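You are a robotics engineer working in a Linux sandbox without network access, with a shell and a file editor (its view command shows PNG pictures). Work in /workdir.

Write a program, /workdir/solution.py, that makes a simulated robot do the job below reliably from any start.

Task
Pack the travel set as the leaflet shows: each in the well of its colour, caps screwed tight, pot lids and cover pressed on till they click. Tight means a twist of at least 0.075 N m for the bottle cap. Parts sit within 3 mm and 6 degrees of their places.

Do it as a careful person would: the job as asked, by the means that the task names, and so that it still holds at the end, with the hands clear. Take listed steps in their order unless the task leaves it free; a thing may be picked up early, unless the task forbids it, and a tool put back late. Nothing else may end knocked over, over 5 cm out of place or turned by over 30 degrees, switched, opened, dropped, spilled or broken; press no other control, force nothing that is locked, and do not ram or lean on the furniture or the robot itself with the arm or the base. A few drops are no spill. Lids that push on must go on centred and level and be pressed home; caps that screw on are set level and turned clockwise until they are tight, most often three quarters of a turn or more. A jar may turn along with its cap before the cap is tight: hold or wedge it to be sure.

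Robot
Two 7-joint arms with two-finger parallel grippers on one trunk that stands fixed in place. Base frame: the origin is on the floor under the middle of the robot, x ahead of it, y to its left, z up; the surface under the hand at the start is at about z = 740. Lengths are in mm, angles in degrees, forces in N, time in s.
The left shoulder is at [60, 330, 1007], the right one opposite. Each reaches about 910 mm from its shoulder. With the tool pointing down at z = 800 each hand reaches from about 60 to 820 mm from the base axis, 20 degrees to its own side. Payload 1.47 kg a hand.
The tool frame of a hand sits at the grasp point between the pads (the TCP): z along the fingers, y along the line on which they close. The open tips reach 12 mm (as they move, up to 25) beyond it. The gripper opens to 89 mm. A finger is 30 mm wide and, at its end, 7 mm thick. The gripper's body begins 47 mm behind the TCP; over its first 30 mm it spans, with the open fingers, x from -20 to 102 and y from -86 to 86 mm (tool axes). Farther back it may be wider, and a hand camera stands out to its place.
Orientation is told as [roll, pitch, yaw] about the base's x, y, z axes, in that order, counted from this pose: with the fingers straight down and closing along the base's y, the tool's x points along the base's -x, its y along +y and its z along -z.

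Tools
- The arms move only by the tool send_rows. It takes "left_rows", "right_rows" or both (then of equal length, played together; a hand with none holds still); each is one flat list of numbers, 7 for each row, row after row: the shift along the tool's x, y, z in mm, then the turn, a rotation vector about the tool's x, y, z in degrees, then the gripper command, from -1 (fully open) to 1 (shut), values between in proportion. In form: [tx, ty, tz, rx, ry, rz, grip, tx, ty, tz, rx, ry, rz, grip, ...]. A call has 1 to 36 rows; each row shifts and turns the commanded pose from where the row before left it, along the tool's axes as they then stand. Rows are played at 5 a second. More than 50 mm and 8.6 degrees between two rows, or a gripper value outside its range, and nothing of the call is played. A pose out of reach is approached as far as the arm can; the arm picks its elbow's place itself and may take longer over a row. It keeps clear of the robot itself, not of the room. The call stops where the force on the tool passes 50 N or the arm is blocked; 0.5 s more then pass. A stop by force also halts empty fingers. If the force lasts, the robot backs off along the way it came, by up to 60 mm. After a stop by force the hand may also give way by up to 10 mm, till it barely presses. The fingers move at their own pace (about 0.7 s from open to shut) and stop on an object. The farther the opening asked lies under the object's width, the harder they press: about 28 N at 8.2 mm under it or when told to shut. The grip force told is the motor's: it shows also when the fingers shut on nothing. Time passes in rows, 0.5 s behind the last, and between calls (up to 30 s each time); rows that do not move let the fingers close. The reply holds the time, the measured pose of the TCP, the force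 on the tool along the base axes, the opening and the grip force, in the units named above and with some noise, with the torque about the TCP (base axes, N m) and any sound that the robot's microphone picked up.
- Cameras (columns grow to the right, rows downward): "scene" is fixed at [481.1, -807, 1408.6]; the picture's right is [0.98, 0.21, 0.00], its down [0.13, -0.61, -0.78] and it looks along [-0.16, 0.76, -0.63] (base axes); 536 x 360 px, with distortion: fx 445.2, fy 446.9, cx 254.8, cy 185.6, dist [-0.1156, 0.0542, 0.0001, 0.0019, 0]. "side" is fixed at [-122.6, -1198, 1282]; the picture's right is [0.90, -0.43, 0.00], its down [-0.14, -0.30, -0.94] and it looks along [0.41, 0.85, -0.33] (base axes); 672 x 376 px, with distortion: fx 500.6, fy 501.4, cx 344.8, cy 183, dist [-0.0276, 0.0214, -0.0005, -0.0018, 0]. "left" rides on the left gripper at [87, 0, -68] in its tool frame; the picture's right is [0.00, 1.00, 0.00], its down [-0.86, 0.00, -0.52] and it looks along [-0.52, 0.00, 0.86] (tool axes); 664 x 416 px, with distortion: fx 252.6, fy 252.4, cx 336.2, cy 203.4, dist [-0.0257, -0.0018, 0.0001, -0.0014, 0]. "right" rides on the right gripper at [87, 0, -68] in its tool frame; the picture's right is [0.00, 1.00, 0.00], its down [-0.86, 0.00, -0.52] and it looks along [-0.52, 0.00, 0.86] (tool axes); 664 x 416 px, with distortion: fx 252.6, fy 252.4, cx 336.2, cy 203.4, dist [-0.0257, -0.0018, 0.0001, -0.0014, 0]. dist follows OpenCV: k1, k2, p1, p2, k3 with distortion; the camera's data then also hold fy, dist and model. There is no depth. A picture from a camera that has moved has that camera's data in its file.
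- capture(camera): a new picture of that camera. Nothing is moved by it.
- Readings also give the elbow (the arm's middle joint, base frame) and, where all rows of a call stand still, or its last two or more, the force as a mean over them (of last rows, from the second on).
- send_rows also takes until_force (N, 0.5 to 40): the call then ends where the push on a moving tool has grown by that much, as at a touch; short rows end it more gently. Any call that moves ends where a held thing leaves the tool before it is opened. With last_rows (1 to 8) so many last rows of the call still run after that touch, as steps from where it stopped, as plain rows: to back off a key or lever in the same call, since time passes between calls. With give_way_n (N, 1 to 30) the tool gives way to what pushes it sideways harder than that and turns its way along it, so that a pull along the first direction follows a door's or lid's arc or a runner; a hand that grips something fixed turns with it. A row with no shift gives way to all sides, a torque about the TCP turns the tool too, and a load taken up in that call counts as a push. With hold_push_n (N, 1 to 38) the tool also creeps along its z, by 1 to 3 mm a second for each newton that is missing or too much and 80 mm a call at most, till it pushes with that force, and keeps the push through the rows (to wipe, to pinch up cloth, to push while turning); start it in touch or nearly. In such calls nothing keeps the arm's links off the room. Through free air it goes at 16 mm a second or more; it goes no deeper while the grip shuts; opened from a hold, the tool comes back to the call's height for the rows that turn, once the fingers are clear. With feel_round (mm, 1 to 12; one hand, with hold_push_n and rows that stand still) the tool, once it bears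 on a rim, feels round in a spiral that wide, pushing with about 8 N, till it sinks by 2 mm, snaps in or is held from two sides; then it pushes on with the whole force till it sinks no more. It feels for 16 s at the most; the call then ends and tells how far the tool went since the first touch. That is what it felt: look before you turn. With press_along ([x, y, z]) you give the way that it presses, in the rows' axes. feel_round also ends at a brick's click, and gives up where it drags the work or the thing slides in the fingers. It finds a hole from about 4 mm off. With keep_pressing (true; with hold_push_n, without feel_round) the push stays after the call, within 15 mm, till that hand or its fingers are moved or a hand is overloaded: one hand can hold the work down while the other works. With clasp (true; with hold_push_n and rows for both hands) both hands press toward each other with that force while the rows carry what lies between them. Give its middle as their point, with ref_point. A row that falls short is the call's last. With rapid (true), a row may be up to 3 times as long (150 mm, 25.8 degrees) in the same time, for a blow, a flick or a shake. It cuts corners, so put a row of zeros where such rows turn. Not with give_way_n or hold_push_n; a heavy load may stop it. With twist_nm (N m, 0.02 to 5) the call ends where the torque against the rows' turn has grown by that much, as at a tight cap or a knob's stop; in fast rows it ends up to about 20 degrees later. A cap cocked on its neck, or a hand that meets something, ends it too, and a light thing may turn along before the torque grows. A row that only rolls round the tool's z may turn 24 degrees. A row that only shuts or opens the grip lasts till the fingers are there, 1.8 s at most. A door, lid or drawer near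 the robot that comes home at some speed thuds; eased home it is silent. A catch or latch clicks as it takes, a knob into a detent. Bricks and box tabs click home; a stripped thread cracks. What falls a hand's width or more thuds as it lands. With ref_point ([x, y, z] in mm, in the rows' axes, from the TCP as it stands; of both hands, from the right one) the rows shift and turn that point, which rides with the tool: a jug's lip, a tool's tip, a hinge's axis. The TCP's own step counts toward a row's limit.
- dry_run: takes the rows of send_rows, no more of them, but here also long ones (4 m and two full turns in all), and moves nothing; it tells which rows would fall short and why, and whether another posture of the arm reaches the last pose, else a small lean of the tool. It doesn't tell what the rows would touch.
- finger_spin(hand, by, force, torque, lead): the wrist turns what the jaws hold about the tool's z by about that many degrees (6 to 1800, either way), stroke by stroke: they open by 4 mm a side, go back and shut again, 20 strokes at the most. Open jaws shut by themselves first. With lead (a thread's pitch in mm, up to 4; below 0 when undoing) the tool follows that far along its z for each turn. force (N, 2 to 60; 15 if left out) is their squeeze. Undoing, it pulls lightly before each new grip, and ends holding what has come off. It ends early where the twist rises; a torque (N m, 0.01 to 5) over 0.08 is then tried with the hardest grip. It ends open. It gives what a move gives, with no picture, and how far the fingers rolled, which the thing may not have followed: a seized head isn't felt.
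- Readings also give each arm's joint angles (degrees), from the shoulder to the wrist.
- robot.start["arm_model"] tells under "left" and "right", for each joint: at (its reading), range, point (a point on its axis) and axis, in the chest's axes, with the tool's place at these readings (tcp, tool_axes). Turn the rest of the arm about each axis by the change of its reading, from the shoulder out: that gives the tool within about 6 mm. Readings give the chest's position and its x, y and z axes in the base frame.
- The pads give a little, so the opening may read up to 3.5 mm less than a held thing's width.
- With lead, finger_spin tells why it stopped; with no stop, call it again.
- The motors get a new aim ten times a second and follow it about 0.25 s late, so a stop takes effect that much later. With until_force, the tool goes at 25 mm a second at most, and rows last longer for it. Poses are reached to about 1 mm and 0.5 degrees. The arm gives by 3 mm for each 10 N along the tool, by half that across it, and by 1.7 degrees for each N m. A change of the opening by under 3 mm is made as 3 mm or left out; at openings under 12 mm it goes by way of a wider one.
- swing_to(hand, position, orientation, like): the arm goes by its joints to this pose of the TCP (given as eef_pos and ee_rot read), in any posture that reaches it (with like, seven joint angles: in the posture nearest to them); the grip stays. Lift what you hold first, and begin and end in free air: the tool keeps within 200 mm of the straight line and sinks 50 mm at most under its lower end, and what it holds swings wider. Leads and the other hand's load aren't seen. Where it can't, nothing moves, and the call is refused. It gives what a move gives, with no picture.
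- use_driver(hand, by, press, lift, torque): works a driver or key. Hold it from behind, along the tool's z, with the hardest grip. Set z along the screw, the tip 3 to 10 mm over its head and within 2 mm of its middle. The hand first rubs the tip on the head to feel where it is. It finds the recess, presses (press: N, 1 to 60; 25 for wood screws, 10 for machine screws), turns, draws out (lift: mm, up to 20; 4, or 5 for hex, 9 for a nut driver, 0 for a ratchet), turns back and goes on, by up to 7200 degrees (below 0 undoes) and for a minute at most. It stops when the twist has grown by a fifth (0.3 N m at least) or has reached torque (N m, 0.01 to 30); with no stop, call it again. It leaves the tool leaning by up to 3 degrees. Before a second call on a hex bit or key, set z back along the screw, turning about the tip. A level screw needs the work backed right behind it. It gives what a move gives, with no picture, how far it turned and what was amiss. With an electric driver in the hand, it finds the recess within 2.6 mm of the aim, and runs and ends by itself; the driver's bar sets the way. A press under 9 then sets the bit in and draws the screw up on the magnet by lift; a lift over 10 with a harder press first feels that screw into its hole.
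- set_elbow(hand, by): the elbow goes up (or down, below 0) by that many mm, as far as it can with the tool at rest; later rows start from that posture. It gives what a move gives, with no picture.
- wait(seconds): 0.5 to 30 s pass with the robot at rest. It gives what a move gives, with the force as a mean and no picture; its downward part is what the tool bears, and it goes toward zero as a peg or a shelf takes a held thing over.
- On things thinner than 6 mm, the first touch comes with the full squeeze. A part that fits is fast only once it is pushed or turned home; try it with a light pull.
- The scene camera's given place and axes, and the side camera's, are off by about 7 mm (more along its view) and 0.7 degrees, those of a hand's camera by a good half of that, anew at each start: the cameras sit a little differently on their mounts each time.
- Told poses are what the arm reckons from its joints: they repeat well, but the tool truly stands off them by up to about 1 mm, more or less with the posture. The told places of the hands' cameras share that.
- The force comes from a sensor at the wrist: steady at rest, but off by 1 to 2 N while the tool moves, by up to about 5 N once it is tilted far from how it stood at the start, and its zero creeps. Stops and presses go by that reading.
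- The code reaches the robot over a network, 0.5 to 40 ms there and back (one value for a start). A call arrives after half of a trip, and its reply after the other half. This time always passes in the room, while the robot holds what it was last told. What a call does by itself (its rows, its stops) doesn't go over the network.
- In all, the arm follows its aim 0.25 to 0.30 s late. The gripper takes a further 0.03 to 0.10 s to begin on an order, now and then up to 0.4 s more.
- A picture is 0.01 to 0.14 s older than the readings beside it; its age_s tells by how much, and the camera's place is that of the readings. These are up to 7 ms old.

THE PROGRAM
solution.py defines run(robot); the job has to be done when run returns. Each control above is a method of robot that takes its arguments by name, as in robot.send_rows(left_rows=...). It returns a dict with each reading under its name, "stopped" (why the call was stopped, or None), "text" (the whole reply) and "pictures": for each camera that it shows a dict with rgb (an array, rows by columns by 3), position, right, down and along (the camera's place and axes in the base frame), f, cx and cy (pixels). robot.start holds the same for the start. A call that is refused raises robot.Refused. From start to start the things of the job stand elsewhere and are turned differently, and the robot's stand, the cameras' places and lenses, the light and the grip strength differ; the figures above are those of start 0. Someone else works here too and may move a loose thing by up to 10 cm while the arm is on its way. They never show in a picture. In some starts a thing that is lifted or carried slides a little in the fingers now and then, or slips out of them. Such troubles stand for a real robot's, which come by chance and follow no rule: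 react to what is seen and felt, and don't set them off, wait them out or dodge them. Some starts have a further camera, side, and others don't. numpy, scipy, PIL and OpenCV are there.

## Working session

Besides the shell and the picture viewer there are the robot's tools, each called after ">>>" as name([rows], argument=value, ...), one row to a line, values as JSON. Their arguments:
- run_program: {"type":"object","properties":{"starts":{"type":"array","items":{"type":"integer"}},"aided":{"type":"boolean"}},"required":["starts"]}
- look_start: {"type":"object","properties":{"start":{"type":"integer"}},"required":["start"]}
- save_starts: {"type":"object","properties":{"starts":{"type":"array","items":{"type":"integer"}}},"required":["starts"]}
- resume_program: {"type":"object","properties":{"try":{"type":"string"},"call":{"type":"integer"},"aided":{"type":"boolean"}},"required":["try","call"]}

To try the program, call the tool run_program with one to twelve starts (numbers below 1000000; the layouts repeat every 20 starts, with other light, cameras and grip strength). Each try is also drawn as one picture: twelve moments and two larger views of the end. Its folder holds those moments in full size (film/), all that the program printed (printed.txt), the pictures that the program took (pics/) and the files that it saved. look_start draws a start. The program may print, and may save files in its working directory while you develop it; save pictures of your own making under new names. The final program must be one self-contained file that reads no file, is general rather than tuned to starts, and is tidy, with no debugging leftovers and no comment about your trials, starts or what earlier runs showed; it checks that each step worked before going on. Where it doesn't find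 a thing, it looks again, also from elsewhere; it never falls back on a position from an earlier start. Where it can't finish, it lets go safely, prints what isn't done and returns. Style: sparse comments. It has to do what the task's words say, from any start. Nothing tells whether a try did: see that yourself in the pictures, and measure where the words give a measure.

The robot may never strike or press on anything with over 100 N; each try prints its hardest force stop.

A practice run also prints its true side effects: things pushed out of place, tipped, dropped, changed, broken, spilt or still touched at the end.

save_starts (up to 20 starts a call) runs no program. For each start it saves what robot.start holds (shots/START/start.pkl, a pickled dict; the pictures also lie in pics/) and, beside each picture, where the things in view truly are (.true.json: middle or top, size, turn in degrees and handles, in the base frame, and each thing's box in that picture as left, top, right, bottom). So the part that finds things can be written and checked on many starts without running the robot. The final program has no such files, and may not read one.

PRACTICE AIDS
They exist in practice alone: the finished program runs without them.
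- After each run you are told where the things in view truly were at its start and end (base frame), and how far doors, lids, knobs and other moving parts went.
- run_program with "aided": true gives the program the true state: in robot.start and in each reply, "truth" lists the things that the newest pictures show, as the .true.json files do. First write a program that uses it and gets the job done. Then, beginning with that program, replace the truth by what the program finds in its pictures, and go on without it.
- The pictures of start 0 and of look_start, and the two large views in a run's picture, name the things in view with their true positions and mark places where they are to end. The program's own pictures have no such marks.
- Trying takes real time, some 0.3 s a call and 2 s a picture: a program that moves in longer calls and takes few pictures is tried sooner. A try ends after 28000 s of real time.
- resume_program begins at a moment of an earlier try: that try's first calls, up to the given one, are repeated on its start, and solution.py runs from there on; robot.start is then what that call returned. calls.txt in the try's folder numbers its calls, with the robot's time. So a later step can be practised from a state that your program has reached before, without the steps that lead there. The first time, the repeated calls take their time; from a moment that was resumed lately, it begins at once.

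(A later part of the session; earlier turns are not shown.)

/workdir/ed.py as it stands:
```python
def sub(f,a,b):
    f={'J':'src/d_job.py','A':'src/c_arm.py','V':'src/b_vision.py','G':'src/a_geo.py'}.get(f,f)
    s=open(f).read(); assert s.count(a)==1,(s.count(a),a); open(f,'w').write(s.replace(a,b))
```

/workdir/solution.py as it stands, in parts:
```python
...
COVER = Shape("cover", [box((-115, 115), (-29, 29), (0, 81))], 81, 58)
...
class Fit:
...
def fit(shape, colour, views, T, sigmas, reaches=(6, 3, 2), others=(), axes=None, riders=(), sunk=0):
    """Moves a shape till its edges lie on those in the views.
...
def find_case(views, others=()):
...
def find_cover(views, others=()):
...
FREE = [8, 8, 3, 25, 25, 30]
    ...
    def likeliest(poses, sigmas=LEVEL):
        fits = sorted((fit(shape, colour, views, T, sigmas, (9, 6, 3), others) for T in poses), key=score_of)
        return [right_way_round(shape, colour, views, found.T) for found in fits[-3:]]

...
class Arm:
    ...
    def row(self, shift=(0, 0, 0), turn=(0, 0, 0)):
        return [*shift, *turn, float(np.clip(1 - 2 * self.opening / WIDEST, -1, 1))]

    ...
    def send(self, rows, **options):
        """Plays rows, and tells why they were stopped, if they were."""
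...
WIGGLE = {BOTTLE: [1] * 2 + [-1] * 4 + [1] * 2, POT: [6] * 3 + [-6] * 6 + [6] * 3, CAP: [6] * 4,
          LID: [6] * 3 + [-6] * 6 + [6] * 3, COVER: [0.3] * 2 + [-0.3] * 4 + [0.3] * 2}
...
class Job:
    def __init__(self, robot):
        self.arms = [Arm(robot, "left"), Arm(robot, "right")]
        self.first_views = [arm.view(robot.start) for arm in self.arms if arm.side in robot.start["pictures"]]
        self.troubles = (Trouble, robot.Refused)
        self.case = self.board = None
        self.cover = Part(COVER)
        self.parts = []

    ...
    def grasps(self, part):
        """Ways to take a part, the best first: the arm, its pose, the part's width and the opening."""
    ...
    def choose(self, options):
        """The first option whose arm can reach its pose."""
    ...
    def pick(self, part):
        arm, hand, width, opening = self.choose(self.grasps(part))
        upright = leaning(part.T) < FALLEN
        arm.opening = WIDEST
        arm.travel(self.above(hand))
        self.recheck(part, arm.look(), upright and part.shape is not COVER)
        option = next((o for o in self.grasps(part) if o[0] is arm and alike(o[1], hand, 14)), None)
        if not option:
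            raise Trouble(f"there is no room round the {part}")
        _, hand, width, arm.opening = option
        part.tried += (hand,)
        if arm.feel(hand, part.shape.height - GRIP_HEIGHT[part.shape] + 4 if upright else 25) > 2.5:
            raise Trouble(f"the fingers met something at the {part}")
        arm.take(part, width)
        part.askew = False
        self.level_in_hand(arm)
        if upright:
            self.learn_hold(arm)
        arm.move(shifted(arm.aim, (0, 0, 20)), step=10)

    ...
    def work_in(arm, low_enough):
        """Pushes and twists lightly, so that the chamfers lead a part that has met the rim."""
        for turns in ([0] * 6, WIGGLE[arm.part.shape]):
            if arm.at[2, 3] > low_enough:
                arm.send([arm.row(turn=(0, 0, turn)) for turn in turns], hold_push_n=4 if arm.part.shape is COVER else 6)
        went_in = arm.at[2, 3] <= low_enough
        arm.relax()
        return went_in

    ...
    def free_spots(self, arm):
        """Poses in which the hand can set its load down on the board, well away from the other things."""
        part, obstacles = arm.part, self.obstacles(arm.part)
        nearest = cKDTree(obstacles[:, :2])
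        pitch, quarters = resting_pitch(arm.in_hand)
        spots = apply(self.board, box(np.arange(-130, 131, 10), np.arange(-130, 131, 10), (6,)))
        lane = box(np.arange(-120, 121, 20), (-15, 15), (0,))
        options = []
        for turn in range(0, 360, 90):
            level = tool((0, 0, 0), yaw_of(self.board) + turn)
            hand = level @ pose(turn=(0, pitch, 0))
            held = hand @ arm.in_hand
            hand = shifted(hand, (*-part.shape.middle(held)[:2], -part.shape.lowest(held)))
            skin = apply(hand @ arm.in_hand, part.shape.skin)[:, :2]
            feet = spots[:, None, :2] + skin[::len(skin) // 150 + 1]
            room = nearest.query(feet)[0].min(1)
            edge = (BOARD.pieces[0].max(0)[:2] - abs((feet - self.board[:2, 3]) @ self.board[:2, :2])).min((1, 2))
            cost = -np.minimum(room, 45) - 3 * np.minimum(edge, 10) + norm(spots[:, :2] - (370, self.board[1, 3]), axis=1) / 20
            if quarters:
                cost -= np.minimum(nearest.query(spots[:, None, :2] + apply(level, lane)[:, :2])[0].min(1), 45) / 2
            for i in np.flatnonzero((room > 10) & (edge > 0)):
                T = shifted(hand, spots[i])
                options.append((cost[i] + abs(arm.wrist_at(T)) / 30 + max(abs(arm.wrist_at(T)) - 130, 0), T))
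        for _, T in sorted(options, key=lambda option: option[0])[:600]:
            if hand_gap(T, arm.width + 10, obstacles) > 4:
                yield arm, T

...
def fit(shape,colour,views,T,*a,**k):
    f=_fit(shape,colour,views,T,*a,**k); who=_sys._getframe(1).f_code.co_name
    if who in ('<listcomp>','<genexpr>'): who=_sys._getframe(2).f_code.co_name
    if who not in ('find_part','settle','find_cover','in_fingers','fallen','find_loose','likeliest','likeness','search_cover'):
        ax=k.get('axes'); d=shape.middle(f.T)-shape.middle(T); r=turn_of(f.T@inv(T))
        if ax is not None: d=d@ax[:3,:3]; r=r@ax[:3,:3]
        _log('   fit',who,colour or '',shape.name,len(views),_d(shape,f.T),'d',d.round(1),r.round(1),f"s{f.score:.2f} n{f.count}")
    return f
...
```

```bash
cd /workdir && sed -n 361,700p src/b_vision.py; cat build.py; cat chk.py; cat lg.sh
```

```text
    return Fit(placed(x), count / expected, count)


def calibrate(camera, views, case):
    """Finds how the camera really sits on its mount, from views of the case. Gives the case's pose."""
    x = np.zeros(12)

    def unpack(y):
        return case @ pose(y[:3], y[3:6]), pose(y[6:9], y[9:])

    for reach in (10, 6, 3, 2):
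        T, camera.mount = unpack(x)
        sets = [s for v in views for s in top_edges(v, T, reach, v.free)]
        x, errors = solve(lambda y: np.concatenate([s.errors(*unpack(y)) for s in sets]),
                          [10, 10, 0.1, 0.02, 0.02, 5, 5, 5, 8, 1, 1, 1], reach / 3, 4, x)
    T, camera.mount = unpack(x)
    count = int(np.sum(abs(errors) < 1))
    return Fit(T, count / max(sum(s.expected for s in sets), 1), count)


def balance(camera, views, case):
    """Takes the case's top for white."""
    spots = apply(case, [[x, y, 24] for x in np.arange(-105, 106, 5) for y in (-23, 23)])
    values = []
    for view in views:
        uv = view.project(spots)
        values.append(sample(view.raw, uv)[sample(view.free, uv) > 0])
    values = np.vstack(values).astype(float)
    values = values[(values.max(1) < 250) & (values.min(1) > 0.7 * np.median(values))]
    if len(values) > 20:
        level = values.mean(1, keepdims=True)
        camera.white = (np.median(values / level, 0) * np.median(level) / 180).astype(np.float32)


def well_colours(views, case):
    colours = []
    for i in range(-2, 3):
        spots = apply(case, box(i * WELL_PITCH + np.arange(-9, 10, 3), np.arange(-9, 10, 3), (WELL_FLOOR,)))
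        colours.append(max(HUES, key=lambda c: sum(sample(v.share(c) * v.free, v.project(spots)).sum() for v in views)))
    return colours


# ---- searching the table

GRID_STEP = 3.0
GRID = np.stack(np.meshgrid(np.arange(170, 720, GRID_STEP), np.arange(-520, 460, GRID_STEP), indexing="ij"), -1)


def plan_view(views, image_of, heights):
    """For each spot of the table, the mean of what the views show at those heights over it."""
    total, seen = np.zeros(GRID.shape[:2], np.float32), np.zeros(GRID.shape[:2], np.float32)
    for view in views:
        image = (image_of(view) * view.free).astype(np.float32)
        for z in heights:
            uv = view.project(np.dstack([GRID, np.full(GRID.shape[:2], z)]))
            total += sample(image, uv)
            seen += sample(view.free.astype(np.float32), uv)
    return total / np.maximum(seen, 0.5), seen / len(heights)


def stamp(paint, yaw, half):
    """A template in the grid's scale; paint gives its value from the coordinates along and across."""
    a = np.arange(-half, half + 1, GRID_STEP)
    x, y = np.meshgrid(a, a, indexing="ij")
    c, s = np.cos(np.radians(yaw)), np.sin(np.radians(yaw))
    return paint(x * c + y * s, y * c - x * s).astype(np.float32)


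def best_stamp(image, paint, half=135, yaws=range(-180, 0, 4)):
    best = (-np.inf, None, None)
    for yaw in yaws:
        response = cv2.filter2D(image, -1, stamp(paint, yaw, half), borderType=cv2.BORDER_CONSTANT)
        i = np.unravel_index(np.argmax(response), response.shape)
        if response[i] > best[0]:
            best = (response[i], GRID[i], yaw)
    return best[1:]


def find_case(views, others=()):
    def paint(u, v):
        top = (abs(u) < 112) & (abs(v) < 26)
        wells = top & (abs(wrap(u, WELL_PITCH)) < 16) & (abs(v) < 18)
        around = (abs(u) < 124) & (abs(v) < 38) & ~top
        return (top & ~wells) / np.sum(top & ~wells) - 0.5 * wells / wells.sum() - 0.5 * around / around.sum()

    image, _ = plan_view(views, lambda v: v.layer("white") / np.percentile(v.layer("white"), 90), (FLOOR + 24,))
    place, yaw = best_stamp(image, paint)
    return fit(CASE, None, views, standing((*place, FLOOR), yaw), [10, 10, 0.05, 0.01, 0.01, 5], (8, 5, 3, 2), others)


def find_board(views):
    def paint(u, v):
        out = np.maximum(abs(u) - 150, abs(v) - 145)
        return np.where(abs(out) < 12, np.sign(out), 0)

    image, _ = plan_view(views, lambda v: np.clip(v.layer("light"), 60, 95) - 78, (FLOOR,))
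    place, yaw = best_stamp(image, paint, 240, range(-135, -45, 3))
    return fit(BOARD, None, views, standing((*place, TABLE), yaw), [10, 10, 0.05, 0.01, 0.01, 5], (10, 6, 3))


def lying(shape, place, heading):
    """A shape on its side, its top pointing toward the heading."""
    return (pose(place, (0, 0, heading + 90)) @ pose((0, 0, shape.width / 2), (90, 0, 0))
            @ pose((0, 0, -shape.height / 2)))


def turned_over(shape, T):
    return T @ pose((0, 0, shape.pieces[0][:, 2].max()), (180, 0, 0))


def find_cover(views, others=()):
    def paint(u, v):
        inside = (abs(u) < 115) & (abs(v) < 35)
        around = (abs(u) < 135) & (abs(v) < 65) & ~inside
        return inside / inside.sum() - 0.7 * around / around.sum()

    def glassy(view):
        return np.clip(view.layer("tint") / view.layer("light") * 20, -0.5, 1.5) * (view.layer("vivid") < 0.25)

    maps = [cv2.resize((glassy(v) - 0.6) * v.free * (v.layer("vivid") < 0.25), None, fx=0.25, fy=0.25,
                       interpolation=cv2.INTER_AREA).astype(np.float32) for v in views]

    def overlap(T):
        total = 0.0
        for view, image in zip(views, maps):
            mask = np.zeros(image.shape, np.uint8)
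            corners = np.clip(view.project(apply(T, COVER.pieces[0])), -4000, 4000) * 4 - 6
            cv2.fillConvexPoly(mask, cv2.convexHull(corners.astype(np.int32)), 1, shift=4)
            total += float(np.sum(image * mask)) / view.pixels_per_mm(T[:3, 3]) ** 2
        return total

    def climb(T):
        for size in (16, 8, 4):
            for _ in range(8):
                moves = [np.eye(4)] + [pose(d[:3] * size, (0, 0, d[3] * size / 3))
                                       for d in np.vstack([np.eye(4), -np.eye(4)]) if not d[2]]
                about = pose(COVER.middle(T))
                best = max((about @ move @ inv(about) @ T for move in moves), key=overlap)
                if np.allclose(best, T):
                    break
                T = best
        return T

    place, yaw = best_stamp(plan_view(views, glassy, (FLOOR + 8, FLOOR + 50))[0], paint)
    guesses = [standing((*place, FLOOR), yaw), lying(COVER, (*place, FLOOR), yaw + 90)]
    fits = [fit(COVER, None, views, climb(T), [15, 15, 0.5, 0.1, 0.1, 8], (12, 8, 5, 3), others) for T in guesses]
    return max(fits, key=score_of)


def end_step(views, T, z):
    """How the tint changes across the long edges of one end of the cover: it drops where that end is open."""
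    steps = []
    for view in views:
        within = np.zeros(view.free.shape, np.uint8)
        view.paint(within, apply(T, COVER.pieces[0]), 1, 1)
        within = cv2.erode(within, np.ones((5, 5), np.uint8)) & view.free & (view.layer("vivid") < 0.25)
        view.paint(within, apply(T, box((-115, 115), (-29, 29), (COVER.height - z,))), 0, 3)
        tint = cv2.blur(view.layer("tint"), (3, 3))
        for y in (-29, 29):
            edge, middle = (view.project(apply(T, box(np.arange(-100, 101, 2), (k,), (z,)))) for k in (y, 0))
            across = unit(edge[-1] - edge[0])[::-1] * [1, -1]
            room = (middle - edge) @ across
            for k in (3, 5, 7):
                inside, outside = (edge + np.sign(room)[:, None] * across * s for s in (k, -k))
                shown = (abs(room) > 8) & (sample(within, inside) > 0) & (sample(within, outside) > 0)
                steps += list(sample(tint, inside[shown]) - sample(tint, outside[shown]))
    return np.median(steps) if len(steps) > 20 else -2.0 * (leaning(T) > 45)


def closed_end_up(views, T):
    """The cover's pose, turned over if its top is the open end."""
    return T if end_step(views, T, COVER.height) >= end_step(views, T, 0) else turned_over(COVER, T)


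def part_spots(views, colour, shape, taken, ground=TABLE + 3):
    """The likeliest places of a part, away from the things that are known."""
    heights = ground + np.array([0.3, 0.7]) * (56 if shape is BOTTLE else shape.height)
    mean, seen = plan_view(views, lambda v: v.share(colour), heights)
    n = int(shape.width / GRID_STEP) | 1
    inner = cv2.blur(mean, (n - 2, n - 2))
    score = (inner - cv2.blur(mean, (2 * n + 3, 2 * n + 3))) * (seen >= min(len(views), 2) - 0.2)
    for other, T in taken:
        cells = (apply(T, other.pieces[0])[:, 1::-1] - GRID[0, 0, ::-1]) / GRID_STEP
        footprint = cv2.fillConvexPoly(np.zeros(score.shape, np.uint8), cv2.convexHull(cells.round().astype(np.int32)), 1)
        score[cv2.dilate(footprint, None) > 0] = 0
    spots = []
    while len(spots) < 3 and score.max() > 0.12:
        i = np.unravel_index(np.argmax(score), score.shape)
        spots.append(GRID[i])
        score[norm(GRID - GRID[i], axis=2) < 25] = 0
    return spots


LEVEL = [8, 8, 0.03, 0.03, 0.03, 30]
FREE = [8, 8, 3, 25, 25, 30]
SEATED = [3, 3, 0.03, 0.03, 0.03, 3]
HOLLOW = 0.18


def past_edge(board, point):
    """How far a point lies outside the board, and the direction that leads out."""
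    local = apply(inv(board), point)[:2]
    beyond = abs(local) - BOARD.pieces[0].max(0)[:2]
    side = np.argmax(beyond)
    return beyond[side], board[:3, side] * np.sign(local[side])


def resting(shape, T, board):
    """The ways in which an upright part can rest about there: on the board, on the table, or on the step between."""
    middle, radius, half = shape.middle(T), shape.width / 2 - 1, shape.height / 2
    beyond, out = past_edge(board, middle)
    tilts = np.radians(np.arange(8, 32))
    overhangs = (FLOOR - TABLE) / np.tan(tilts) - radius * np.cos(tilts) + half * np.sin(tilts)
    tilt = np.interp(-beyond, -np.minimum.accumulate(overhangs), tilts)
    ways = {"board": (beyond < 4, FLOOR, UP),
            "step": (0 < beyond < radius + 6, TABLE + radius * np.sin(tilt), UP * np.cos(tilt) + out * np.sin(tilt)),
            "table": (beyond > radius - 4, TABLE, UP)}
    return {way: standing((*(middle - up * half)[:2], z), yaw_of(T), up)
            for way, (possible, z, up) in ways.items() if possible}


def settle(shape, colour, views, T, board, others=()):
    """Fits an upright part; it is taken to rest on the ground unless the views clearly say otherwise."""
    best = Fit(T, 0.0, 0)
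    for way, rest in resting(shape, T, board).items():
        rough = fit(shape, colour, views, rest, LEVEL, (5, 3), others).T
        rest = resting(shape, rough, board).get(way)
        if rest is not None:
            best = max(best, fit(shape, colour, views, rest, LEVEL, (3, 2), others), key=score_of)
    if best.score < 0.8:
        free = fit(shape, colour, views, best.T, FREE, (5, 4, 3, 2), others)
        best = free if free.score > best.score + 0.15 else best
    return best


def coloured(views, colour, points):
    """The share of the points that show the colour, as far as they are in view."""
    shown = [sample(v.share(colour), v.project(points))[sample(v.free, v.project(points)) > 0] for v in views]
    return np.mean(np.concatenate(shown)) if sum(map(len, shown)) > 20 else np.nan


def disc(radius, z):
    return np.vstack([ring(r, z, 24) for r in np.linspace(radius / 5, radius, 5)])


def unevenness(shape, views, T):
    """How unevenly lit the top face is, in the views that face it: over HOLLOW, it is a cap's or lid's inside."""
    face = apply(T, disc(shape.width / 2 - 2.5, shape.height))
    spreads = []
    for view in views:
        uv = view.project(face)
        if unit(view.eye - face[0]) @ T[:3, 2] > 0.45 and sample(view.free, uv).all():
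            low, middle, high = np.percentile(sample(view.layer("light"), uv), (10, 50, 90))
            spreads.append((high - low) / middle)
    return np.median(spreads) if spreads else HOLLOW


def stands(shape, colour, views, T):
    if shape.foil:
        return coloured(views, colour, apply(T, disc(0.7 * shape.foil, shape.height))) < 0.4
    return unevenness(shape, views, T) < HOLLOW


def right_way_round(shape, colour, views, T):
    """Tells the two ends of a part apart: by its neck, or by its hollow."""
    def likeness(guess):
        if shape is BOTTLE:
            return fit(shape, colour, views, guess, SEATED, (3, 2)).count
        return -unevenness(shape, views, guess)

    return T if shape is POT else max((T, turned_over(shape, T)), key=likeness)


def fallen(shape, colour, views, spot, ground, others=()):
    """Fits a part that may rest on any side."""
    guesses = [lying(shape, (*spot, ground), heading) for heading in range(0, 360 if shape is POT else 180, 30)]
    upright = standing((*spot, ground))
    if shape is BOTTLE:
        guesses = [T @ pose((0, 0, 6)) for T in guesses]
        guesses += [shifted(T @ pose(turn=(0, 0, 90)), (0, 0, -4)) for T in guesses]
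        guesses += [upright @ pose(turn=(0, 0, yaw)) for yaw in (45, 90, 135)]
    guesses += [upright] + [shifted(turned_over(POT, upright), (0, 0, 8))] * (shape is POT)

    def likeliest(poses, sigmas=LEVEL):
        fits = sorted((fit(shape, colour, views, T, sigmas, (9, 6, 3), others) for T in poses), key=score_of)
        return [right_way_round(shape, colour, views, found.T) for found in fits[-3:]]

    rough = likeliest(guesses)
    if shape is BOTTLE:
        rough = likeliest(shifted(end, T[:3, 2] * [by, by, 0]) for T in rough for by in (-14, 0, 14)
                          for end in (T, turned_over(shape, T)))
    found = max((fit(shape, colour, views, T, LEVEL, (4, 3, 2), others) for T in rough), key=score_of)
    if found.score < 0.8:
        tipped = [turned_about(T, shape.middle(T), unit(np.cross(T[:3, 2], UP) + T[:3, 0] / 1000) * angle)
                  for T in rough for angle in (-35, 0, 35)]
        free = max((fit(shape, colour, views, T, FREE, (5, 3, 2), others) for T in likeliest(tipped, FREE)), key=score_of)
        if free.score > found.score + 0.1 and shape.lowest(free.T) > TABLE - 2:
            found = free
    found.T = right_way_round(shape, colour, views, found.T)
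    return found


def find_part(views, shape, colour, taken, board):
    best, spots = Fit(np.eye(4), 0.0, 0), part_spots(views, colour, shape, taken)
    for spot in spots:
        guesses = [standing((*spot, TABLE + 3), yaw) for yaw in ((0, 45, 90, 135) if shape is BOTTLE else (0,))]
        rough = max((fit(shape, colour, views, T, [8, 8, 2, 0.3, 0.3, 30], (7, 5, 3)) for T in guesses), key=score_of)
        best = max(best, settle(shape, colour, views, rough.T, board), key=score_of)
        if best.score > 0.75:
            break
    if best.good and stands(shape, colour, views, best.T):
        return best
    best.T = right_way_round(shape, colour, views, best.T)
    best.score *= shape in (CAP, LID)
    for spot in spots:
        ground = FLOOR if past_edge(board, (*spot, FLOOR))[0] < 0 else TABLE
        best = max(best, fallen(shape, colour, views, spot, ground, taken), key=score_of)
    return best
import glob,sys
src=''.join(open(f).read() for f in sorted(glob.glob('src/[a-y]_*.py')))
open('lib.py','w').write(src)
if len(sys.argv)>1:
    open('solution.py','w').write(src+''.join('\n\n'+open(f).read() for f in sys.argv[1:] if f!='final'))
import sys,glob,re,os
for d in sorted(glob.glob(f'runs/{sys.argv[1]}_*'),key=lambda d:int(d.split('start')[1])):
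    print(os.path.basename(d),'|'.join(open(d+'/printed.txt').read().strip().splitlines()))
#!/bin/bash
# lg.sh run [pattern]
grep -E "${2:-TROUBLE|END|dry|stop}" runs/$1/log.txt | sed 's/  */ /g; s/\[ /[/g; s/ \]/]/g' | cut -c1-${3:-150}
```

```bash
cd /workdir && cat > e40.py <<'EOF'
from ed import sub
sub('V', '''        footprint = cv2.fillConvexPoly(np.zeros(score.shape, np.uint8), cv2.convexHull(cells.round().astype(np.int32)), 1)
''', '''        footprint = np.zeros(score.shape, np.uint8)
        cv2.fillConvexPoly(footprint, cv2.convexHull(cells.round().astype(np.int32)), 1)
''')
sub('V', '''        free = max((fit(shape, colour, views, T, FREE, (5, 3, 2), others) for T in likeliest(tipped, FREE)), key=score_of)
''', '''        tipped = likeliest(tipped, FREE)
        free = max((fit(shape, colour, views, T, FREE, (5, 3, 2), others) for T in tipped), key=score_of)
''')
sub('V', 'def find_case(views, others=()):', 'def find_case(views):')
sub('V', '[10, 10, 0.05, 0.01, 0.01, 5], (8, 5, 3, 2), others)', '[10, 10, 0.05, 0.01, 0.01, 5], (8, 5, 3, 2))')
sub('V', 'def find_cover(views, others=()):', 'def find_cover(views):')
sub('V', '(12, 8, 5, 3), others) for T in guesses]', '(12, 8, 5, 3)) for T in guesses]')
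sub('J', '''                arm.send([arm.row(turn=(0, 0, turn)) for turn in turns], hold_push_n=4 if arm.part.shape is COVER else 6)
''', '''                arm.send([arm.row(turn=(0, 0, turn)) for turn in turns], hold_push_n=push)
''')
sub('J', '''        for turns in ([0] * 6, WIGGLE[arm.part.shape]):
''', '''        push = 4 if arm.part.shape is COVER else 6
        for turns in ([0] * 6, WIGGLE[arm.part.shape]):
''')
sub('J', '''            cost = -np.minimum(room, 45) - 3 * np.minimum(edge, 10) + norm(spots[:, :2] - (370, self.board[1, 3]), axis=1) / 20
''', '''            far = norm(spots[:, :2] - (370, self.board[1, 3]), axis=1)
            cost = far / 20 - np.minimum(room, 45) - 3 * np.minimum(edge, 10)
''')
sub('J', '''        arm, hand, width, opening = self.choose(self.grasps(part))
''', '''        arm, hand = self.choose(self.grasps(part))[:2]
''')
sub('J', '''        self.troubles = (Trouble, robot.Refused)
''', '''        self.troubles = (Trouble, robot.Refused, ValueError, cv2.error)
''')
EOF
python e40.py && awk 'length>120{print FILENAME": "FNR}' src/*.py; grep -n "find_case\|find_cover" src/*.py; python - <<'EOF'
import numpy as np
print(issubclass(np.linalg.LinAlgError, ValueError), np.__version__)
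EOF
python build.py final && python -c "import solution" && cp -r src bak/src_042 && wc solution.py
```

```text
src/b_vision.py:439:def find_case(views):
src/b_vision.py:471:def find_cover(views):
src/d_job.py:107:        found = find_case(views)
src/d_job.py:165:        cover, found = self.cover, find_cover(views)
src/d_job.py:206:            found = find_case(views)
True 2.3.5
 1739  9718 76922 solution.py
```

>>> run_program(starts=[40,41,42,43,44,45,46,48,49,50])

```text
start 40: the program ran to its end; ended at 814 s after 539 calls; force stops 0; side effects: none; picture: runs/042_start40/film.png
truly, at the start (base frame, mm): travel case middle [409.0, -116.0, 758.0], turned -90.0 degrees; travel bottle middle [452.0, -349.0, 774.0], turned 74.0 degrees; cream pot middle [314.0, 3.0, 763.0], turned -113.0 degrees; travel bottle middle [330.0, -56.0, 780.0], turned -90.0 degrees; cream pot middle [316.0, -196.0, 763.0], turned -33.0 degrees; travel bottle middle [329.0, -116.0, 780.0], turned -90.0 degrees; bottle cap middle [344.0, 100.0, 748.0], turned -47.0 degrees; pot lid middle [246.0, 89.0, 746.0], turned 144.0 degrees; bottle cap middle [255.0, -347.0, 748.0], turned 33.0 degrees; pot lid middle [243.0, 8.0, 752.0], turned 105.0 degrees; bottle cap middle [266.0, -175.0, 754.0], turned -90.0 degrees; case cover middle [496.0, -117.0, 786.0], turned -90.0 degrees; black work board middle [384.0, -116.0, 743.0], turned -90.0 degrees; travel leaflet middle [693.0, -18.0, 873.0], turned -92.0 degrees
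truly, at the end (base frame, mm): travel case middle [404.0, -112.0, 758.0], turned -90.0 degrees; travel bottle middle [405.0, -26.0, 786.0], turned 88.0 degrees; cream pot middle [404.0, -68.0, 769.0], turned -80.0 degrees; travel bottle middle [404.0, -112.0, 786.0], turned -93.0 degrees; cream pot middle [404.0, -154.0, 769.0], turned 8.0 degrees; travel bottle middle [404.0, -198.0, 786.0], turned -93.0 degrees; bottle cap middle [405.0, -26.0, 817.0], turned -98.0 degrees; pot lid middle [404.0, -68.0, 786.0], turned 103.0 degrees; bottle cap middle [404.0, -112.0, 817.0], turned 17.0 degrees; pot lid middle [404.0, -154.0, 786.0], turned 82.0 degrees; bottle cap middle [404.0, -198.0, 817.0], turned -1.0 degrees; case cover middle [404.0, -112.0, 792.0], turned -90.0 degrees; yellow t-shirt middle [332.0, -602.0, 763.0], its own corners (two of the hem, then the upper outer ends) [[243.0, -622.0, 742.0], [313.0, -681.0, 755.0], [388.0, -690.0, 751.0], [297.0, -501.0, 741.0]], the middle of its top edge [439.0, -635.0, 754.0], 24% lying open; folded white t-shirt middle [568.0, -614.0, 770.0], turned -89.0 degrees; folded teal t-shirt middle [575.0, -608.0, 750.0], turned -91.0 degrees
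The set is packed.

start 41: the program ran to its end; ended at 916 s after 633 calls; force stops 0; side effects: none; picture: runs/042_start41/film.png
truly, at the start (base frame, mm): travel case middle [403.0, -65.0, 758.0], turned -90.0 degrees; travel bottle middle [298.0, -187.0, 780.0], turned -151.0 degrees; cream pot middle [420.0, 95.0, 761.0], turned -34.0 degrees; travel bottle middle [323.0, -5.0, 780.0], turned -90.0 degrees; cream pot middle [302.0, -262.0, 757.0], turned -62.0 degrees; travel bottle middle [417.0, -277.0, 774.0], turned -121.0 degrees; bottle cap middle [256.0, -42.0, 754.0], turned -105.0 degrees; pot lid middle [333.0, 96.0, 750.0], turned -23.0 degrees; bottle cap middle [265.0, -128.0, 754.0], turned 126.0 degrees; pot lid middle [258.0, 113.0, 746.0], turned 10.0 degrees; bottle cap middle [240.0, -283.0, 748.0], turned -25.0 degrees; case cover middle [490.0, -65.0, 786.0], turned -90.0 degrees; black work board middle [378.0, -65.0, 743.0], turned -90.0 degrees; travel leaflet middle [685.0, -98.0, 873.0], turned -82.0 degrees
truly, at the end (base frame, mm): travel case middle [404.0, -68.0, 758.0], turned -92.0 degrees; travel bottle middle [406.0, 18.0, 786.0], turned -93.0 degrees; cream pot middle [404.0, -26.0, 769.0], turned -136.0 degrees; travel bottle middle [404.0, -68.0, 786.0], turned -94.0 degrees; cream pot middle [402.0, -111.0, 769.0], turned 6.0 degrees; travel bottle middle [401.0, -154.0, 786.0], turned -94.0 degrees; bottle cap middle [406.0, 18.0, 817.0], turned -63.0 degrees; pot lid middle [404.0, -26.0, 786.0], turned -80.0 degrees; bottle cap middle [404.0, -68.0, 817.0], turned 173.0 degrees; pot lid middle [402.0, -111.0, 786.0], turned -2.0 degrees; bottle cap middle [401.0, -154.0, 817.0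], turned -47.0 degrees; case cover middle [404.0, -68.0, 792.0], turned -92.0 degrees; yellow t-shirt middle [332.0, -552.0, 763.0], its own corners (two of the hem, then the upper outer ends) [[243.0, -572.0, 742.0], [313.0, -631.0, 755.0], [388.0, -640.0, 751.0], [297.0, -451.0, 741.0]], the middle of its top edge [439.0, -585.0, 754.0], 24% lying open; folded white t-shirt middle [568.0, -564.0, 770.0], turned -89.0 degrees; folded teal t-shirt middle [574.0, -558.0, 750.0], turned -91.0 degrees
the yellow pot slipped out of the fingers
the fingers missed the yellow lid
The set is packed.

start 42: the program ran to its end; ended at 1138 s after 820 calls; force stops 0; side effects: none; picture: runs/042_start42/film.png
truly, at the start (base frame, mm): travel case middle [403.0, 35.0, 758.0], turned -90.0 degrees; travel bottle middle [279.0, -18.0, 780.0], turned -57.0 degrees; cream pot middle [234.0, 233.0, 757.0], turned 177.0 degrees; travel bottle middle [323.0, 95.0, 780.0], turned -90.0 degrees; cream pot middle [421.0, -199.0, 757.0], turned -25.0 degrees; travel bottle middle [323.0, 35.0, 780.0], turned -90.0 degrees; bottle cap middle [263.0, -157.0, 748.0], turned -79.0 degrees; pot lid middle [234.0, 82.0, 752.0], turned 159.0 degrees; bottle cap middle [260.0, -85.0, 754.0], turned -90.0 degrees; pot lid middle [459.0, 270.0, 746.0], turned 178.0 degrees; bottle cap middle [285.0, 247.0, 748.0], turned -67.0 degrees; case cover middle [497.0, 80.0, 775.0], turned 84.0 degrees; black work board middle [378.0, 35.0, 743.0], turned -90.0 degrees; travel leaflet middle [696.0, 13.0, 873.0], turned -88.0 degrees; yellow t-shirt middle [332.0, -452.0, 763.0], its own corners (two of the hem, then the upper outer ends) [[243.0, -472.0, 742.0], [313.0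, -531.0, 755.0], [387.0, -540.0, 751.0], [297.0, -351.0, 741.0]], the middle of its top edge [439.0, -485.0, 754.0], 24% lying open; folded white t-shirt middle [568.0, -464.0, 770.0], turned -89.0 degrees
truly, at the end (base frame, mm): travel case middle [405.0, 45.0, 758.0], turned -92.0 degrees; travel bottle middle [409.0, 131.0, 786.0], turned -95.0 degrees; cream pot middle [407.0, 88.0, 769.0], turned -166.0 degrees; travel bottle middle [405.0, 45.0, 786.0], turned -95.0 degrees; cream pot middle [403.0, 3.0, 769.0], turned 36.0 degrees; travel bottle middle [402.0, -41.0, 786.0], turned -95.0 degrees; bottle cap middle [409.0, 131.0, 817.0], turned -28.0 degrees; pot lid middle [407.0, 88.0, 786.0], turned 116.0 degrees; bottle cap middle [405.0, 45.0, 817.0], turned -50.0 degrees; pot lid middle [403.0, 3.0, 786.0], turned 99.0 degrees; bottle cap middle [402.0, -41.0, 817.0], turned -18.0 degrees; case cover middle [299.0, 35.0, 786.0], turned 90.0 degrees; yellow t-shirt middle [332.0, -452.0, 763.0], its own corners (two of the hem, then the upper outer ends) [[243.0, -472.0, 742.0], [313.0, -531.0, 755.0], [387.0, -540.0, 751.0], [297.0, -351.0, 741.0]], the middle of its top edge [439.0, -485.0, 754.0], 24% lying open; folded white t-shirt middle [568.0, -464.0, 770.0], turned -89.0 degrees; folded teal t-shirt middle [574.0, -458.0, 750.0], turned -91.0 degrees
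the cover isn't where it was
the cover isn't where it was
the cover isn't where it was
the cover isn't where it was
the cover isn't where it was
the cover isn't where it was
the cover isn't where it was
gave up on the cover
Not done: cover

start 43: the program ran to its end; ended at 794 s after 540 calls; force stops 0; side effects: none; picture: runs/042_start43/film.png
truly, at the start (base frame, mm): travel case middle [455.0, -41.0, 758.0], turned -95.0 degrees; travel bottle middle [370.0, -93.0, 780.0], turned -95.0 degrees; cream pot middle [374.0, 213.0, 757.0], turned 3.0 degrees; travel bottle middle [383.0, -228.0, 774.0], turned 43.0 degrees; cream pot middle [379.0, -156.0, 763.0], turned -95.0 degrees; travel bottle middle [372.0, -6.0, 780.0], turned 9.0 degrees; bottle cap middle [425.0, 209.0, 748.0], turned 1.0 degrees; pot lid middle [498.0, 158.0, 746.0], turned -160.0 degrees; bottle cap middle [289.0, -103.0, 754.0], turned -152.0 degrees; pot lid middle [297.0, 111.0, 751.0], turned 92.0 degrees; bottle cap middle [281.0, -206.0, 748.0], turned -64.0 degrees; case cover middle [542.0, -49.0, 786.0], turned -95.0 degrees; travel leaflet middle [760.0, -69.0, 873.0], turned -107.0 degrees; folded white t-shirt middle [618.0, -514.0, 770.0], turned -89.0 degrees; folded teal t-shirt middle [624.0, -508.0, 750.0], turned -91.0 degrees; black work board middle [430.0, -38.0, 743.0], turned -95.0 degrees
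truly, at the end (base frame, mm): travel case middle [454.0, -32.0, 758.0], turned -98.0 degrees; travel bottle middle [467.0, 53.0, 786.0], turned -101.0 degrees; cream pot middle [460.0, 12.0, 769.0], turned -82.0 degrees; travel bottle middle [454.0, -32.0, 786.0], turned 79.0 degrees; cream pot middle [447.0, -74.0, 769.0], turned -35.0 degrees; travel bottle middle [442.0, -117.0, 786.0], turned 80.0 degrees; bottle cap middle [467.0, 53.0, 817.0], turned -79.0 degrees; pot lid middle [460.0, 12.0, 786.0], turned 112.0 degrees; bottle cap middle [454.0, -32.0, 817.0], turned -110.0 degrees; pot lid middle [447.0, -74.0, 786.0], turned 38.0 degrees; bottle cap middle [442.0, -117.0, 817.0], turned -25.0 degrees; case cover middle [454.0, -31.0, 793.0], turned -98.0 degrees; yellow t-shirt middle [382.0, -502.0, 763.0], its own corners (two of the hem, then the upper outer ends) [[293.0, -522.0, 742.0], [363.0, -581.0, 755.0], [437.0, -590.0, 751.0], [347.0, -401.0, 741.0]], the middle of its top edge [489.0, -535.0, 754.0], 24% lying open; folded white t-shirt middle [618.0, -514.0, 770.0], turned -89.0 degrees; folded teal t-shirt middle [624.0, -508.0, 750.0], turned -91.0 degrees
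The set is packed.

start 44: the program ran to its end; ended at 869 s after 584 calls; force stops 0; side effects: none; picture: runs/042_start44/film.png
truly, at the start (base frame, mm): travel case middle [453.0, -15.0, 758.0], turned -90.0 degrees; travel bottle middle [360.0, -116.0, 780.0], turned -12.0 degrees; cream pot middle [361.0, 208.0, 757.0], turned 84.0 degrees; travel bottle middle [381.0, 7.0, 780.0], turned 101.0 degrees; cream pot middle [464.0, -176.0, 761.0], turned -150.0 degrees; travel bottle middle [428.0, -263.0, 774.0], turned -53.0 degrees; bottle cap middle [466.0, 132.0, 754.0], turned 49.0 degrees; pot lid middle [293.0, 13.0, 752.0], turned -114.0 degrees; bottle cap middle [310.0, -135.0, 754.0], turned -90.0 degrees; pot lid middle [278.0, 136.0, 749.0], turned 174.0 degrees; bottle cap middle [276.0, -79.0, 752.0], turned -122.0 degrees; case cover middle [540.0, -15.0, 786.0], turned -90.0 degrees; black work board middle [428.0, -15.0, 743.0], turned -90.0 degrees; travel leaflet middle [728.0, -105.0, 873.0], turned -93.0 degrees
truly, at the end (base frame, mm): travel case middle [453.0, -17.0, 758.0], turned -94.0 degrees; travel bottle middle [458.0, 69.0, 786.0], turned -96.0 degrees; cream pot middle [455.0, 27.0, 769.0], turned 20.0 degrees; travel bottle middle [453.0, -17.0, 786.0], turned 84.0 degrees; cream pot middle [450.0, -60.0, 769.0], turned -84.0 degrees; travel bottle middle [447.0, -103.0, 786.0], turned -96.0 degrees; bottle cap middle [458.0, 69.0, 817.0], turned 25.0 degrees; pot lid middle [455.0, 27.0, 786.0], turned -148.0 degrees; bottle cap middle [453.0, -17.0, 817.0], turned -47.0 degrees; pot lid middle [450.0, -60.0, 786.0], turned -48.0 degrees; bottle cap middle [447.0, -103.0, 817.0], turned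 -15.0 degrees; case cover middle [453.0, -17.0, 792.0], turned -94.0 degrees; yellow t-shirt middle [382.0, -502.0, 763.0], its own corners (two of the hem, then the upper outer ends) [[293.0, -522.0, 742.0], [363.0, -581.0, 755.0], [437.0, -590.0, 751.0], [347.0, -401.0, 741.0]], the middle of its top edge [489.0, -535.0, 754.0], 24% lying open; folded white t-shirt middle [618.0, -514.0, 770.0], turned -89.0 degrees; folded teal t-shirt middle [624.0, -508.0, 750.0], turned -91.0 degrees
The set is packed.

start 45: the program ran to its end; ended at 904 s after 594 calls; force stops 0; side effects: none; picture: runs/042_start45/film.png
truly, at the start (base frame, mm): travel case middle [453.0, -115.0, 758.0], turned -90.0 degrees; travel bottle middle [358.0, -330.0, 774.0], turned 98.0 degrees; cream pot middle [342.0, 96.0, 757.0], turned -135.0 degrees; travel bottle middle [377.0, -179.0, 780.0], turned -139.0 degrees; cream pot middle [477.0, -367.0, 757.0], turned 154.0 degrees; travel bottle middle [373.0, -115.0, 780.0], turned -90.0 degrees; bottle cap middle [369.0, 19.0, 754.0], turned -35.0 degrees; pot lid middle [301.0, -155.0, 752.0], turned 151.0 degrees; bottle cap middle [284.0, -245.0, 754.0], turned -117.0 degrees; pot lid middle [310.0, -55.0, 752.0], turned -90.0 degrees; bottle cap middle [381.0, -43.0, 754.0], turned -61.0 degrees; case cover middle [565.0, -161.0, 775.0], turned -83.0 degrees; black work board middle [428.0, -115.0, 743.0], turned -90.0 degrees; travel leaflet middle [749.0, -176.0, 873.0], turned -86.0 degrees; yellow t-shirt middle [382.0, -602.0, 763.0], its own corners (two of the hem, then the upper outer ends) [[293.0, -622.0, 742.0], [363.0, -681.0, 755.0], [437.0, -690.0, 751.0], [347.0, -501.0, 741.0]],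 the middle of its top edge [489.0, -635.0, 754.0], 24% lying open
truly, at the end (base frame, mm): travel case middle [453.0, -118.0, 758.0], turned -91.0 degrees; travel bottle middle [455.0, -32.0, 786.0], turned 86.0 degrees; cream pot middle [453.0, -76.0, 769.0], turned 171.0 degrees; travel bottle middle [453.0, -118.0, 786.0], turned -94.0 degrees; cream pot middle [452.0, -162.0, 769.0], turned -109.0 degrees; travel bottle middle [451.0, -204.0, 786.0], turned -93.0 degrees; bottle cap middle [455.0, -32.0, 817.0], turned 3.0 degrees; pot lid middle [453.0, -76.0, 786.0], turned -162.0 degrees; bottle cap middle [453.0, -118.0, 817.0], turned -137.0 degrees; pot lid middle [452.0, -162.0, 786.0], turned -44.0 degrees; bottle cap middle [451.0, -204.0, 817.0], turned -126.0 degrees; case cover middle [453.0, -118.0, 792.0], turned 89.0 degrees; yellow t-shirt middle [382.0, -602.0, 763.0], its own corners (two of the hem, then the upper outer ends) [[293.0, -622.0, 742.0], [363.0, -681.0, 755.0], [437.0, -690.0, 751.0], [347.0, -501.0, 741.0]], the middle of its top edge [489.0, -635.0, 754.0], 24% lying open; folded white t-shirt middle [618.0, -614.0, 770.0], turned -89.0 degrees; folded teal t-shirt middle [624.0, -609.0, 750.0], turned -91.0 degrees
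The set is packed.

start 46: the program ran to its end; ended at 790 s after 528 calls; force stops 0; side effects: none; picture: runs/042_start46/film.png
truly, at the start (base frame, mm): travel case middle [403.0, -65.0, 758.0], turned -90.0 degrees; travel bottle middle [367.0, -258.0, 774.0], turned 112.0 degrees; cream pot middle [328.0, 70.0, 763.0], turned -117.0 degrees; travel bottle middle [309.0, -131.0, 780.0], turned 93.0 degrees; cream pot middle [431.0, -214.0, 763.0], turned 12.0 degrees; travel bottle middle [323.0, -65.0, 780.0], turned -90.0 degrees; bottle cap middle [296.0, 151.0, 748.0], turned -170.0 degrees; pot lid middle [237.0, -94.0, 752.0], turned 150.0 degrees; bottle cap middle [259.0, -197.0, 754.0], turned -111.0 degrees; pot lid middle [260.0, -5.0, 752.0], turned -90.0 degrees; bottle cap middle [249.0, 143.0, 748.0], turned -60.0 degrees; case cover middle [490.0, -65.0, 786.0], turned -90.0 degrees; travel leaflet middle [640.0, -12.0, 873.0], turned -89.0 degrees; black work board middle [378.0, -65.0, 743.0], turned -90.0 degrees
truly, at the end (base frame, mm): travel case middle [402.0, -71.0, 758.0], turned -93.0 degrees; travel bottle middle [406.0, 15.0, 786.0], turned 85.0 degrees; cream pot middle [403.0, -29.0, 769.0], turned -129.0 degrees; travel bottle middle [401.0, -71.0, 786.0], turned 85.0 degrees; cream pot middle [399.0, -115.0, 769.0], turned 24.0 degrees; travel bottle middle [397.0, -157.0, 786.0], turned -95.0 degrees; bottle cap middle [406.0, 15.0, 817.0], turned 116.0 degrees; pot lid middle [403.0, -29.0, 786.0], turned -173.0 degrees; bottle cap middle [401.0, -71.0, 817.0], turned -132.0 degrees; pot lid middle [399.0, -115.0, 786.0], turned -56.0 degrees; bottle cap middle [397.0, -157.0, 817.0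], turned -102.0 degrees; case cover middle [402.0, -71.0, 792.0], turned -93.0 degrees; yellow t-shirt middle [332.0, -552.0, 763.0], its own corners (two of the hem, then the upper outer ends) [[243.0, -572.0, 742.0], [313.0, -631.0, 755.0], [388.0, -640.0, 751.0], [297.0, -451.0, 741.0]], the middle of its top edge [439.0, -585.0, 754.0], 24% lying open; folded white t-shirt middle [568.0, -564.0, 770.0], turned -89.0 degrees
The set is packed.

start 48: the program ran to its end; ended at 1282 s after 825 calls; force stops 0; side effects: none; picture: runs/042_start48/film.png
truly, at the start (base frame, mm): travel case middle [453.0, -65.0, 758.0], turned -90.0 degrees; travel bottle middle [496.0, -286.0, 774.0], turned 93.0 degrees; cream pot middle [355.0, 12.0, 763.0], turned -76.0 degrees; travel bottle middle [341.0, -112.0, 780.0], turned 81.0 degrees; cream pot middle [343.0, -202.0, 763.0], turned 111.0 degrees; travel bottle middle [400.0, -279.0, 774.0], turned 34.0 degrees; bottle cap middle [289.0, -283.0, 748.0], turned -179.0 degrees; pot lid middle [313.0, 146.0, 746.0], turned -21.0 degrees; bottle cap middle [294.0, -187.0, 754.0], turned 93.0 degrees; pot lid middle [302.0, -16.0, 752.0], turned 87.0 degrees; bottle cap middle [444.0, 142.0, 748.0], turned -112.0 degrees; case cover middle [562.0, -33.0, 775.0], turned 91.0 degrees; black work board middle [428.0, -65.0, 743.0], turned -90.0 degrees; travel leaflet middle [767.0, -61.0, 873.0], turned -84.0 degrees; yellow t-shirt middle [382.0, -552.0, 763.0], its own corners (two of the hem, then the upper outer ends) [[293.0, -572.0, 742.0], [363.0, -631.0, 755.0], [438.0, -640.0, 751.0], [347.0, -451.0, 741.0]], the middle of its top edge [489.0, -585.0, 754.0], 24% lying open
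truly, at the end (base frame, mm): travel case middle [446.0, -69.0, 758.0], turned -93.0 degrees; travel bottle middle [451.0, 17.0, 786.0], turned 85.0 degrees; cream pot middle [448.0, -27.0, 769.0], turned -123.0 degrees; travel bottle middle [446.0, -69.0, 786.0], turned 85.0 degrees; cream pot middle [444.0, -112.0, 769.0], turned -140.0 degrees; travel bottle middle [442.0, -155.0, 786.0], turned 85.0 degrees; bottle cap middle [451.0, 17.0, 817.0], turned 161.0 degrees; pot lid middle [448.0, -27.0, 786.0], turned -54.0 degrees; bottle cap middle [446.0, -69.0, 817.0], turned 174.0 degrees; pot lid middle [444.0, -112.0, 786.0], turned 121.0 degrees; bottle cap middle [442.0, -155.0, 817.0], turned -170.0 degrees; case cover middle [446.0, -69.0, 792.0], turned 87.0 degrees; yellow t-shirt middle [382.0, -552.0, 763.0], its own corners (two of the hem, then the upper outer ends) [[293.0, -572.0, 742.0], [363.0, -631.0, 755.0], [438.0, -640.0, 751.0], [347.0, -451.0, 741.0]], the middle of its top edge [489.0, -585.0, 754.0], 24% lying open; folded white t-shirt middle [618.0, -564.0, 770.0], turned -89.0 degrees; folded teal t-shirt middle [624.0, -558.0, 750.0], turned -91.0 degrees
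the yellow lid slid in the fingers
the cover slid in the fingers
the cover doesn't go in
The set is packed.

start 49: the program ran to its end; ended at 843 s after 566 calls; force stops 0; side effects: none; picture: runs/042_start49/film.png
truly, at the start (base frame, mm): travel case middle [466.0, 44.0, 758.0], turned -90.0 degrees; travel bottle middle [373.0, -75.0, 780.0], turned -90.0 degrees; cream pot middle [344.0, 124.0, 763.0], turned 35.0 degrees; travel bottle middle [319.0, -138.0, 780.0], turned -175.0 degrees; cream pot middle [479.0, -172.0, 762.0], turned -176.0 degrees; travel bottle middle [378.0, 19.0, 780.0], turned -48.0 degrees; bottle cap middle [287.0, 178.0, 748.0], turned -89.0 degrees; pot lid middle [310.0, -15.0, 752.0], turned -90.0 degrees; bottle cap middle [311.0, -250.0, 748.0], turned -5.0 degrees; pot lid middle [310.0, 45.0, 752.0], turned -90.0 degrees; bottle cap middle [310.0, -75.0, 754.0], turned -90.0 degrees; case cover middle [540.0, -15.0, 786.0], turned -90.0 degrees; black work board middle [428.0, -15.0, 743.0], turned -90.0 degrees; travel leaflet middle [733.0, -72.0, 873.0], turned -84.0 degrees
truly, at the end (base frame, mm): travel case middle [469.0, 39.0, 758.0], turned -93.0 degrees; travel bottle middle [473.0, 125.0, 786.0], turned -95.0 degrees; cream pot middle [471.0, 82.0, 769.0], turned -24.0 degrees; travel bottle middle [469.0, 39.0, 786.0], turned -95.0 degrees; cream pot middle [467.0, -3.0, 769.0], turned -116.0 degrees; travel bottle middle [466.0, -47.0, 786.0], turned -95.0 degrees; bottle cap middle [473.0, 125.0, 817.0], turned -156.0 degrees; pot lid middle [471.0, 82.0, 786.0], turned -50.0 degrees; bottle cap middle [469.0, 39.0, 817.0], turned 60.0 degrees; pot lid middle [467.0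, -3.0, 786.0], turned -131.0 degrees; bottle cap middle [466.0, -47.0, 817.0], turned -41.0 degrees; case cover middle [469.0, 39.0, 792.0], turned -93.0 degrees; yellow t-shirt middle [382.0, -502.0, 763.0], its own corners (two of the hem, then the upper outer ends) [[293.0, -522.0, 742.0], [363.0, -581.0, 755.0], [437.0, -590.0, 751.0], [347.0, -401.0, 741.0]], the middle of its top edge [489.0, -535.0, 754.0], 24% lying open; folded white t-shirt middle [618.0, -514.0, 770.0], turned -89.0 degrees; folded teal t-shirt middle [624.0, -508.0, 750.0], turned -91.0 degrees
The set is packed.

start 50: the program ran to its end; ended at 835 s after 570 calls; force stops 0; side effects: none; picture: runs/042_start50/film.png
truly, at the start (base frame, mm): travel case middle [507.0, -50.0, 758.0], turned -87.0 degrees; travel bottle middle [414.0, -286.0, 774.0], turned 162.0 degrees; cream pot middle [523.0, 121.0, 757.0], turned -50.0 degrees; travel bottle middle [594.0, -257.0, 774.0], turned -120.0 degrees; cream pot middle [422.0, -114.0, 763.0], turned -129.0 degrees; travel bottle middle [380.0, -51.0, 780.0], turned 126.0 degrees; bottle cap middle [327.0, 132.0, 748.0], turned 158.0 degrees; pot lid middle [420.0, 49.0, 752.0], turned -166.0 degrees; bottle cap middle [367.0, -188.0, 754.0], turned 97.0 degrees; pot lid middle [334.0, 26.0, 752.0], turned 97.0 degrees; bottle cap middle [335.0, -142.0, 752.0], turned -115.0 degrees; case cover middle [594.0, -46.0, 786.0], turned -87.0 degrees; black work board middle [482.0, -52.0, 743.0], turned -87.0 degrees
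truly, at the end (base frame, mm): travel case middle [514.0, -52.0, 758.0], turned -89.0 degrees; travel bottle middle [513.0, 34.0, 786.0], turned -90.0 degrees; cream pot middle [513.0, -9.0, 769.0], turned 135.0 degrees; travel bottle middle [514.0, -52.0, 786.0], turned -91.0 degrees; cream pot middle [515.0, -95.0, 769.0], turned -125.0 degrees; travel bottle middle [516.0, -138.0, 786.0], turned 89.0 degrees; bottle cap middle [513.0, 34.0, 817.0], turned 105.0 degrees; pot lid middle [513.0, -9.0, 786.0], turned 178.0 degrees; bottle cap middle [514.0, -52.0, 817.0], turned 161.0 degrees; pot lid middle [515.0, -95.0, 786.0], turned 53.0 degrees; bottle cap middle [516.0, -138.0, 817.0], turned -75.0 degrees; case cover middle [514.0, -52.0, 792.0], turned -89.0 degrees; yellow t-shirt middle [432.0, -552.0, 763.0], its own corners (two of the hem, then the upper outer ends) [[343.0, -572.0, 742.0], [413.0, -631.0, 755.0], [488.0, -640.0, 751.0], [397.0, -451.0, 741.0]], the middle of its top edge [539.0, -585.0, 754.0], 24% lying open; folded white t-shirt middle [668.0, -564.0, 770.0], turned -89.0 degrees
The set is packed.
```

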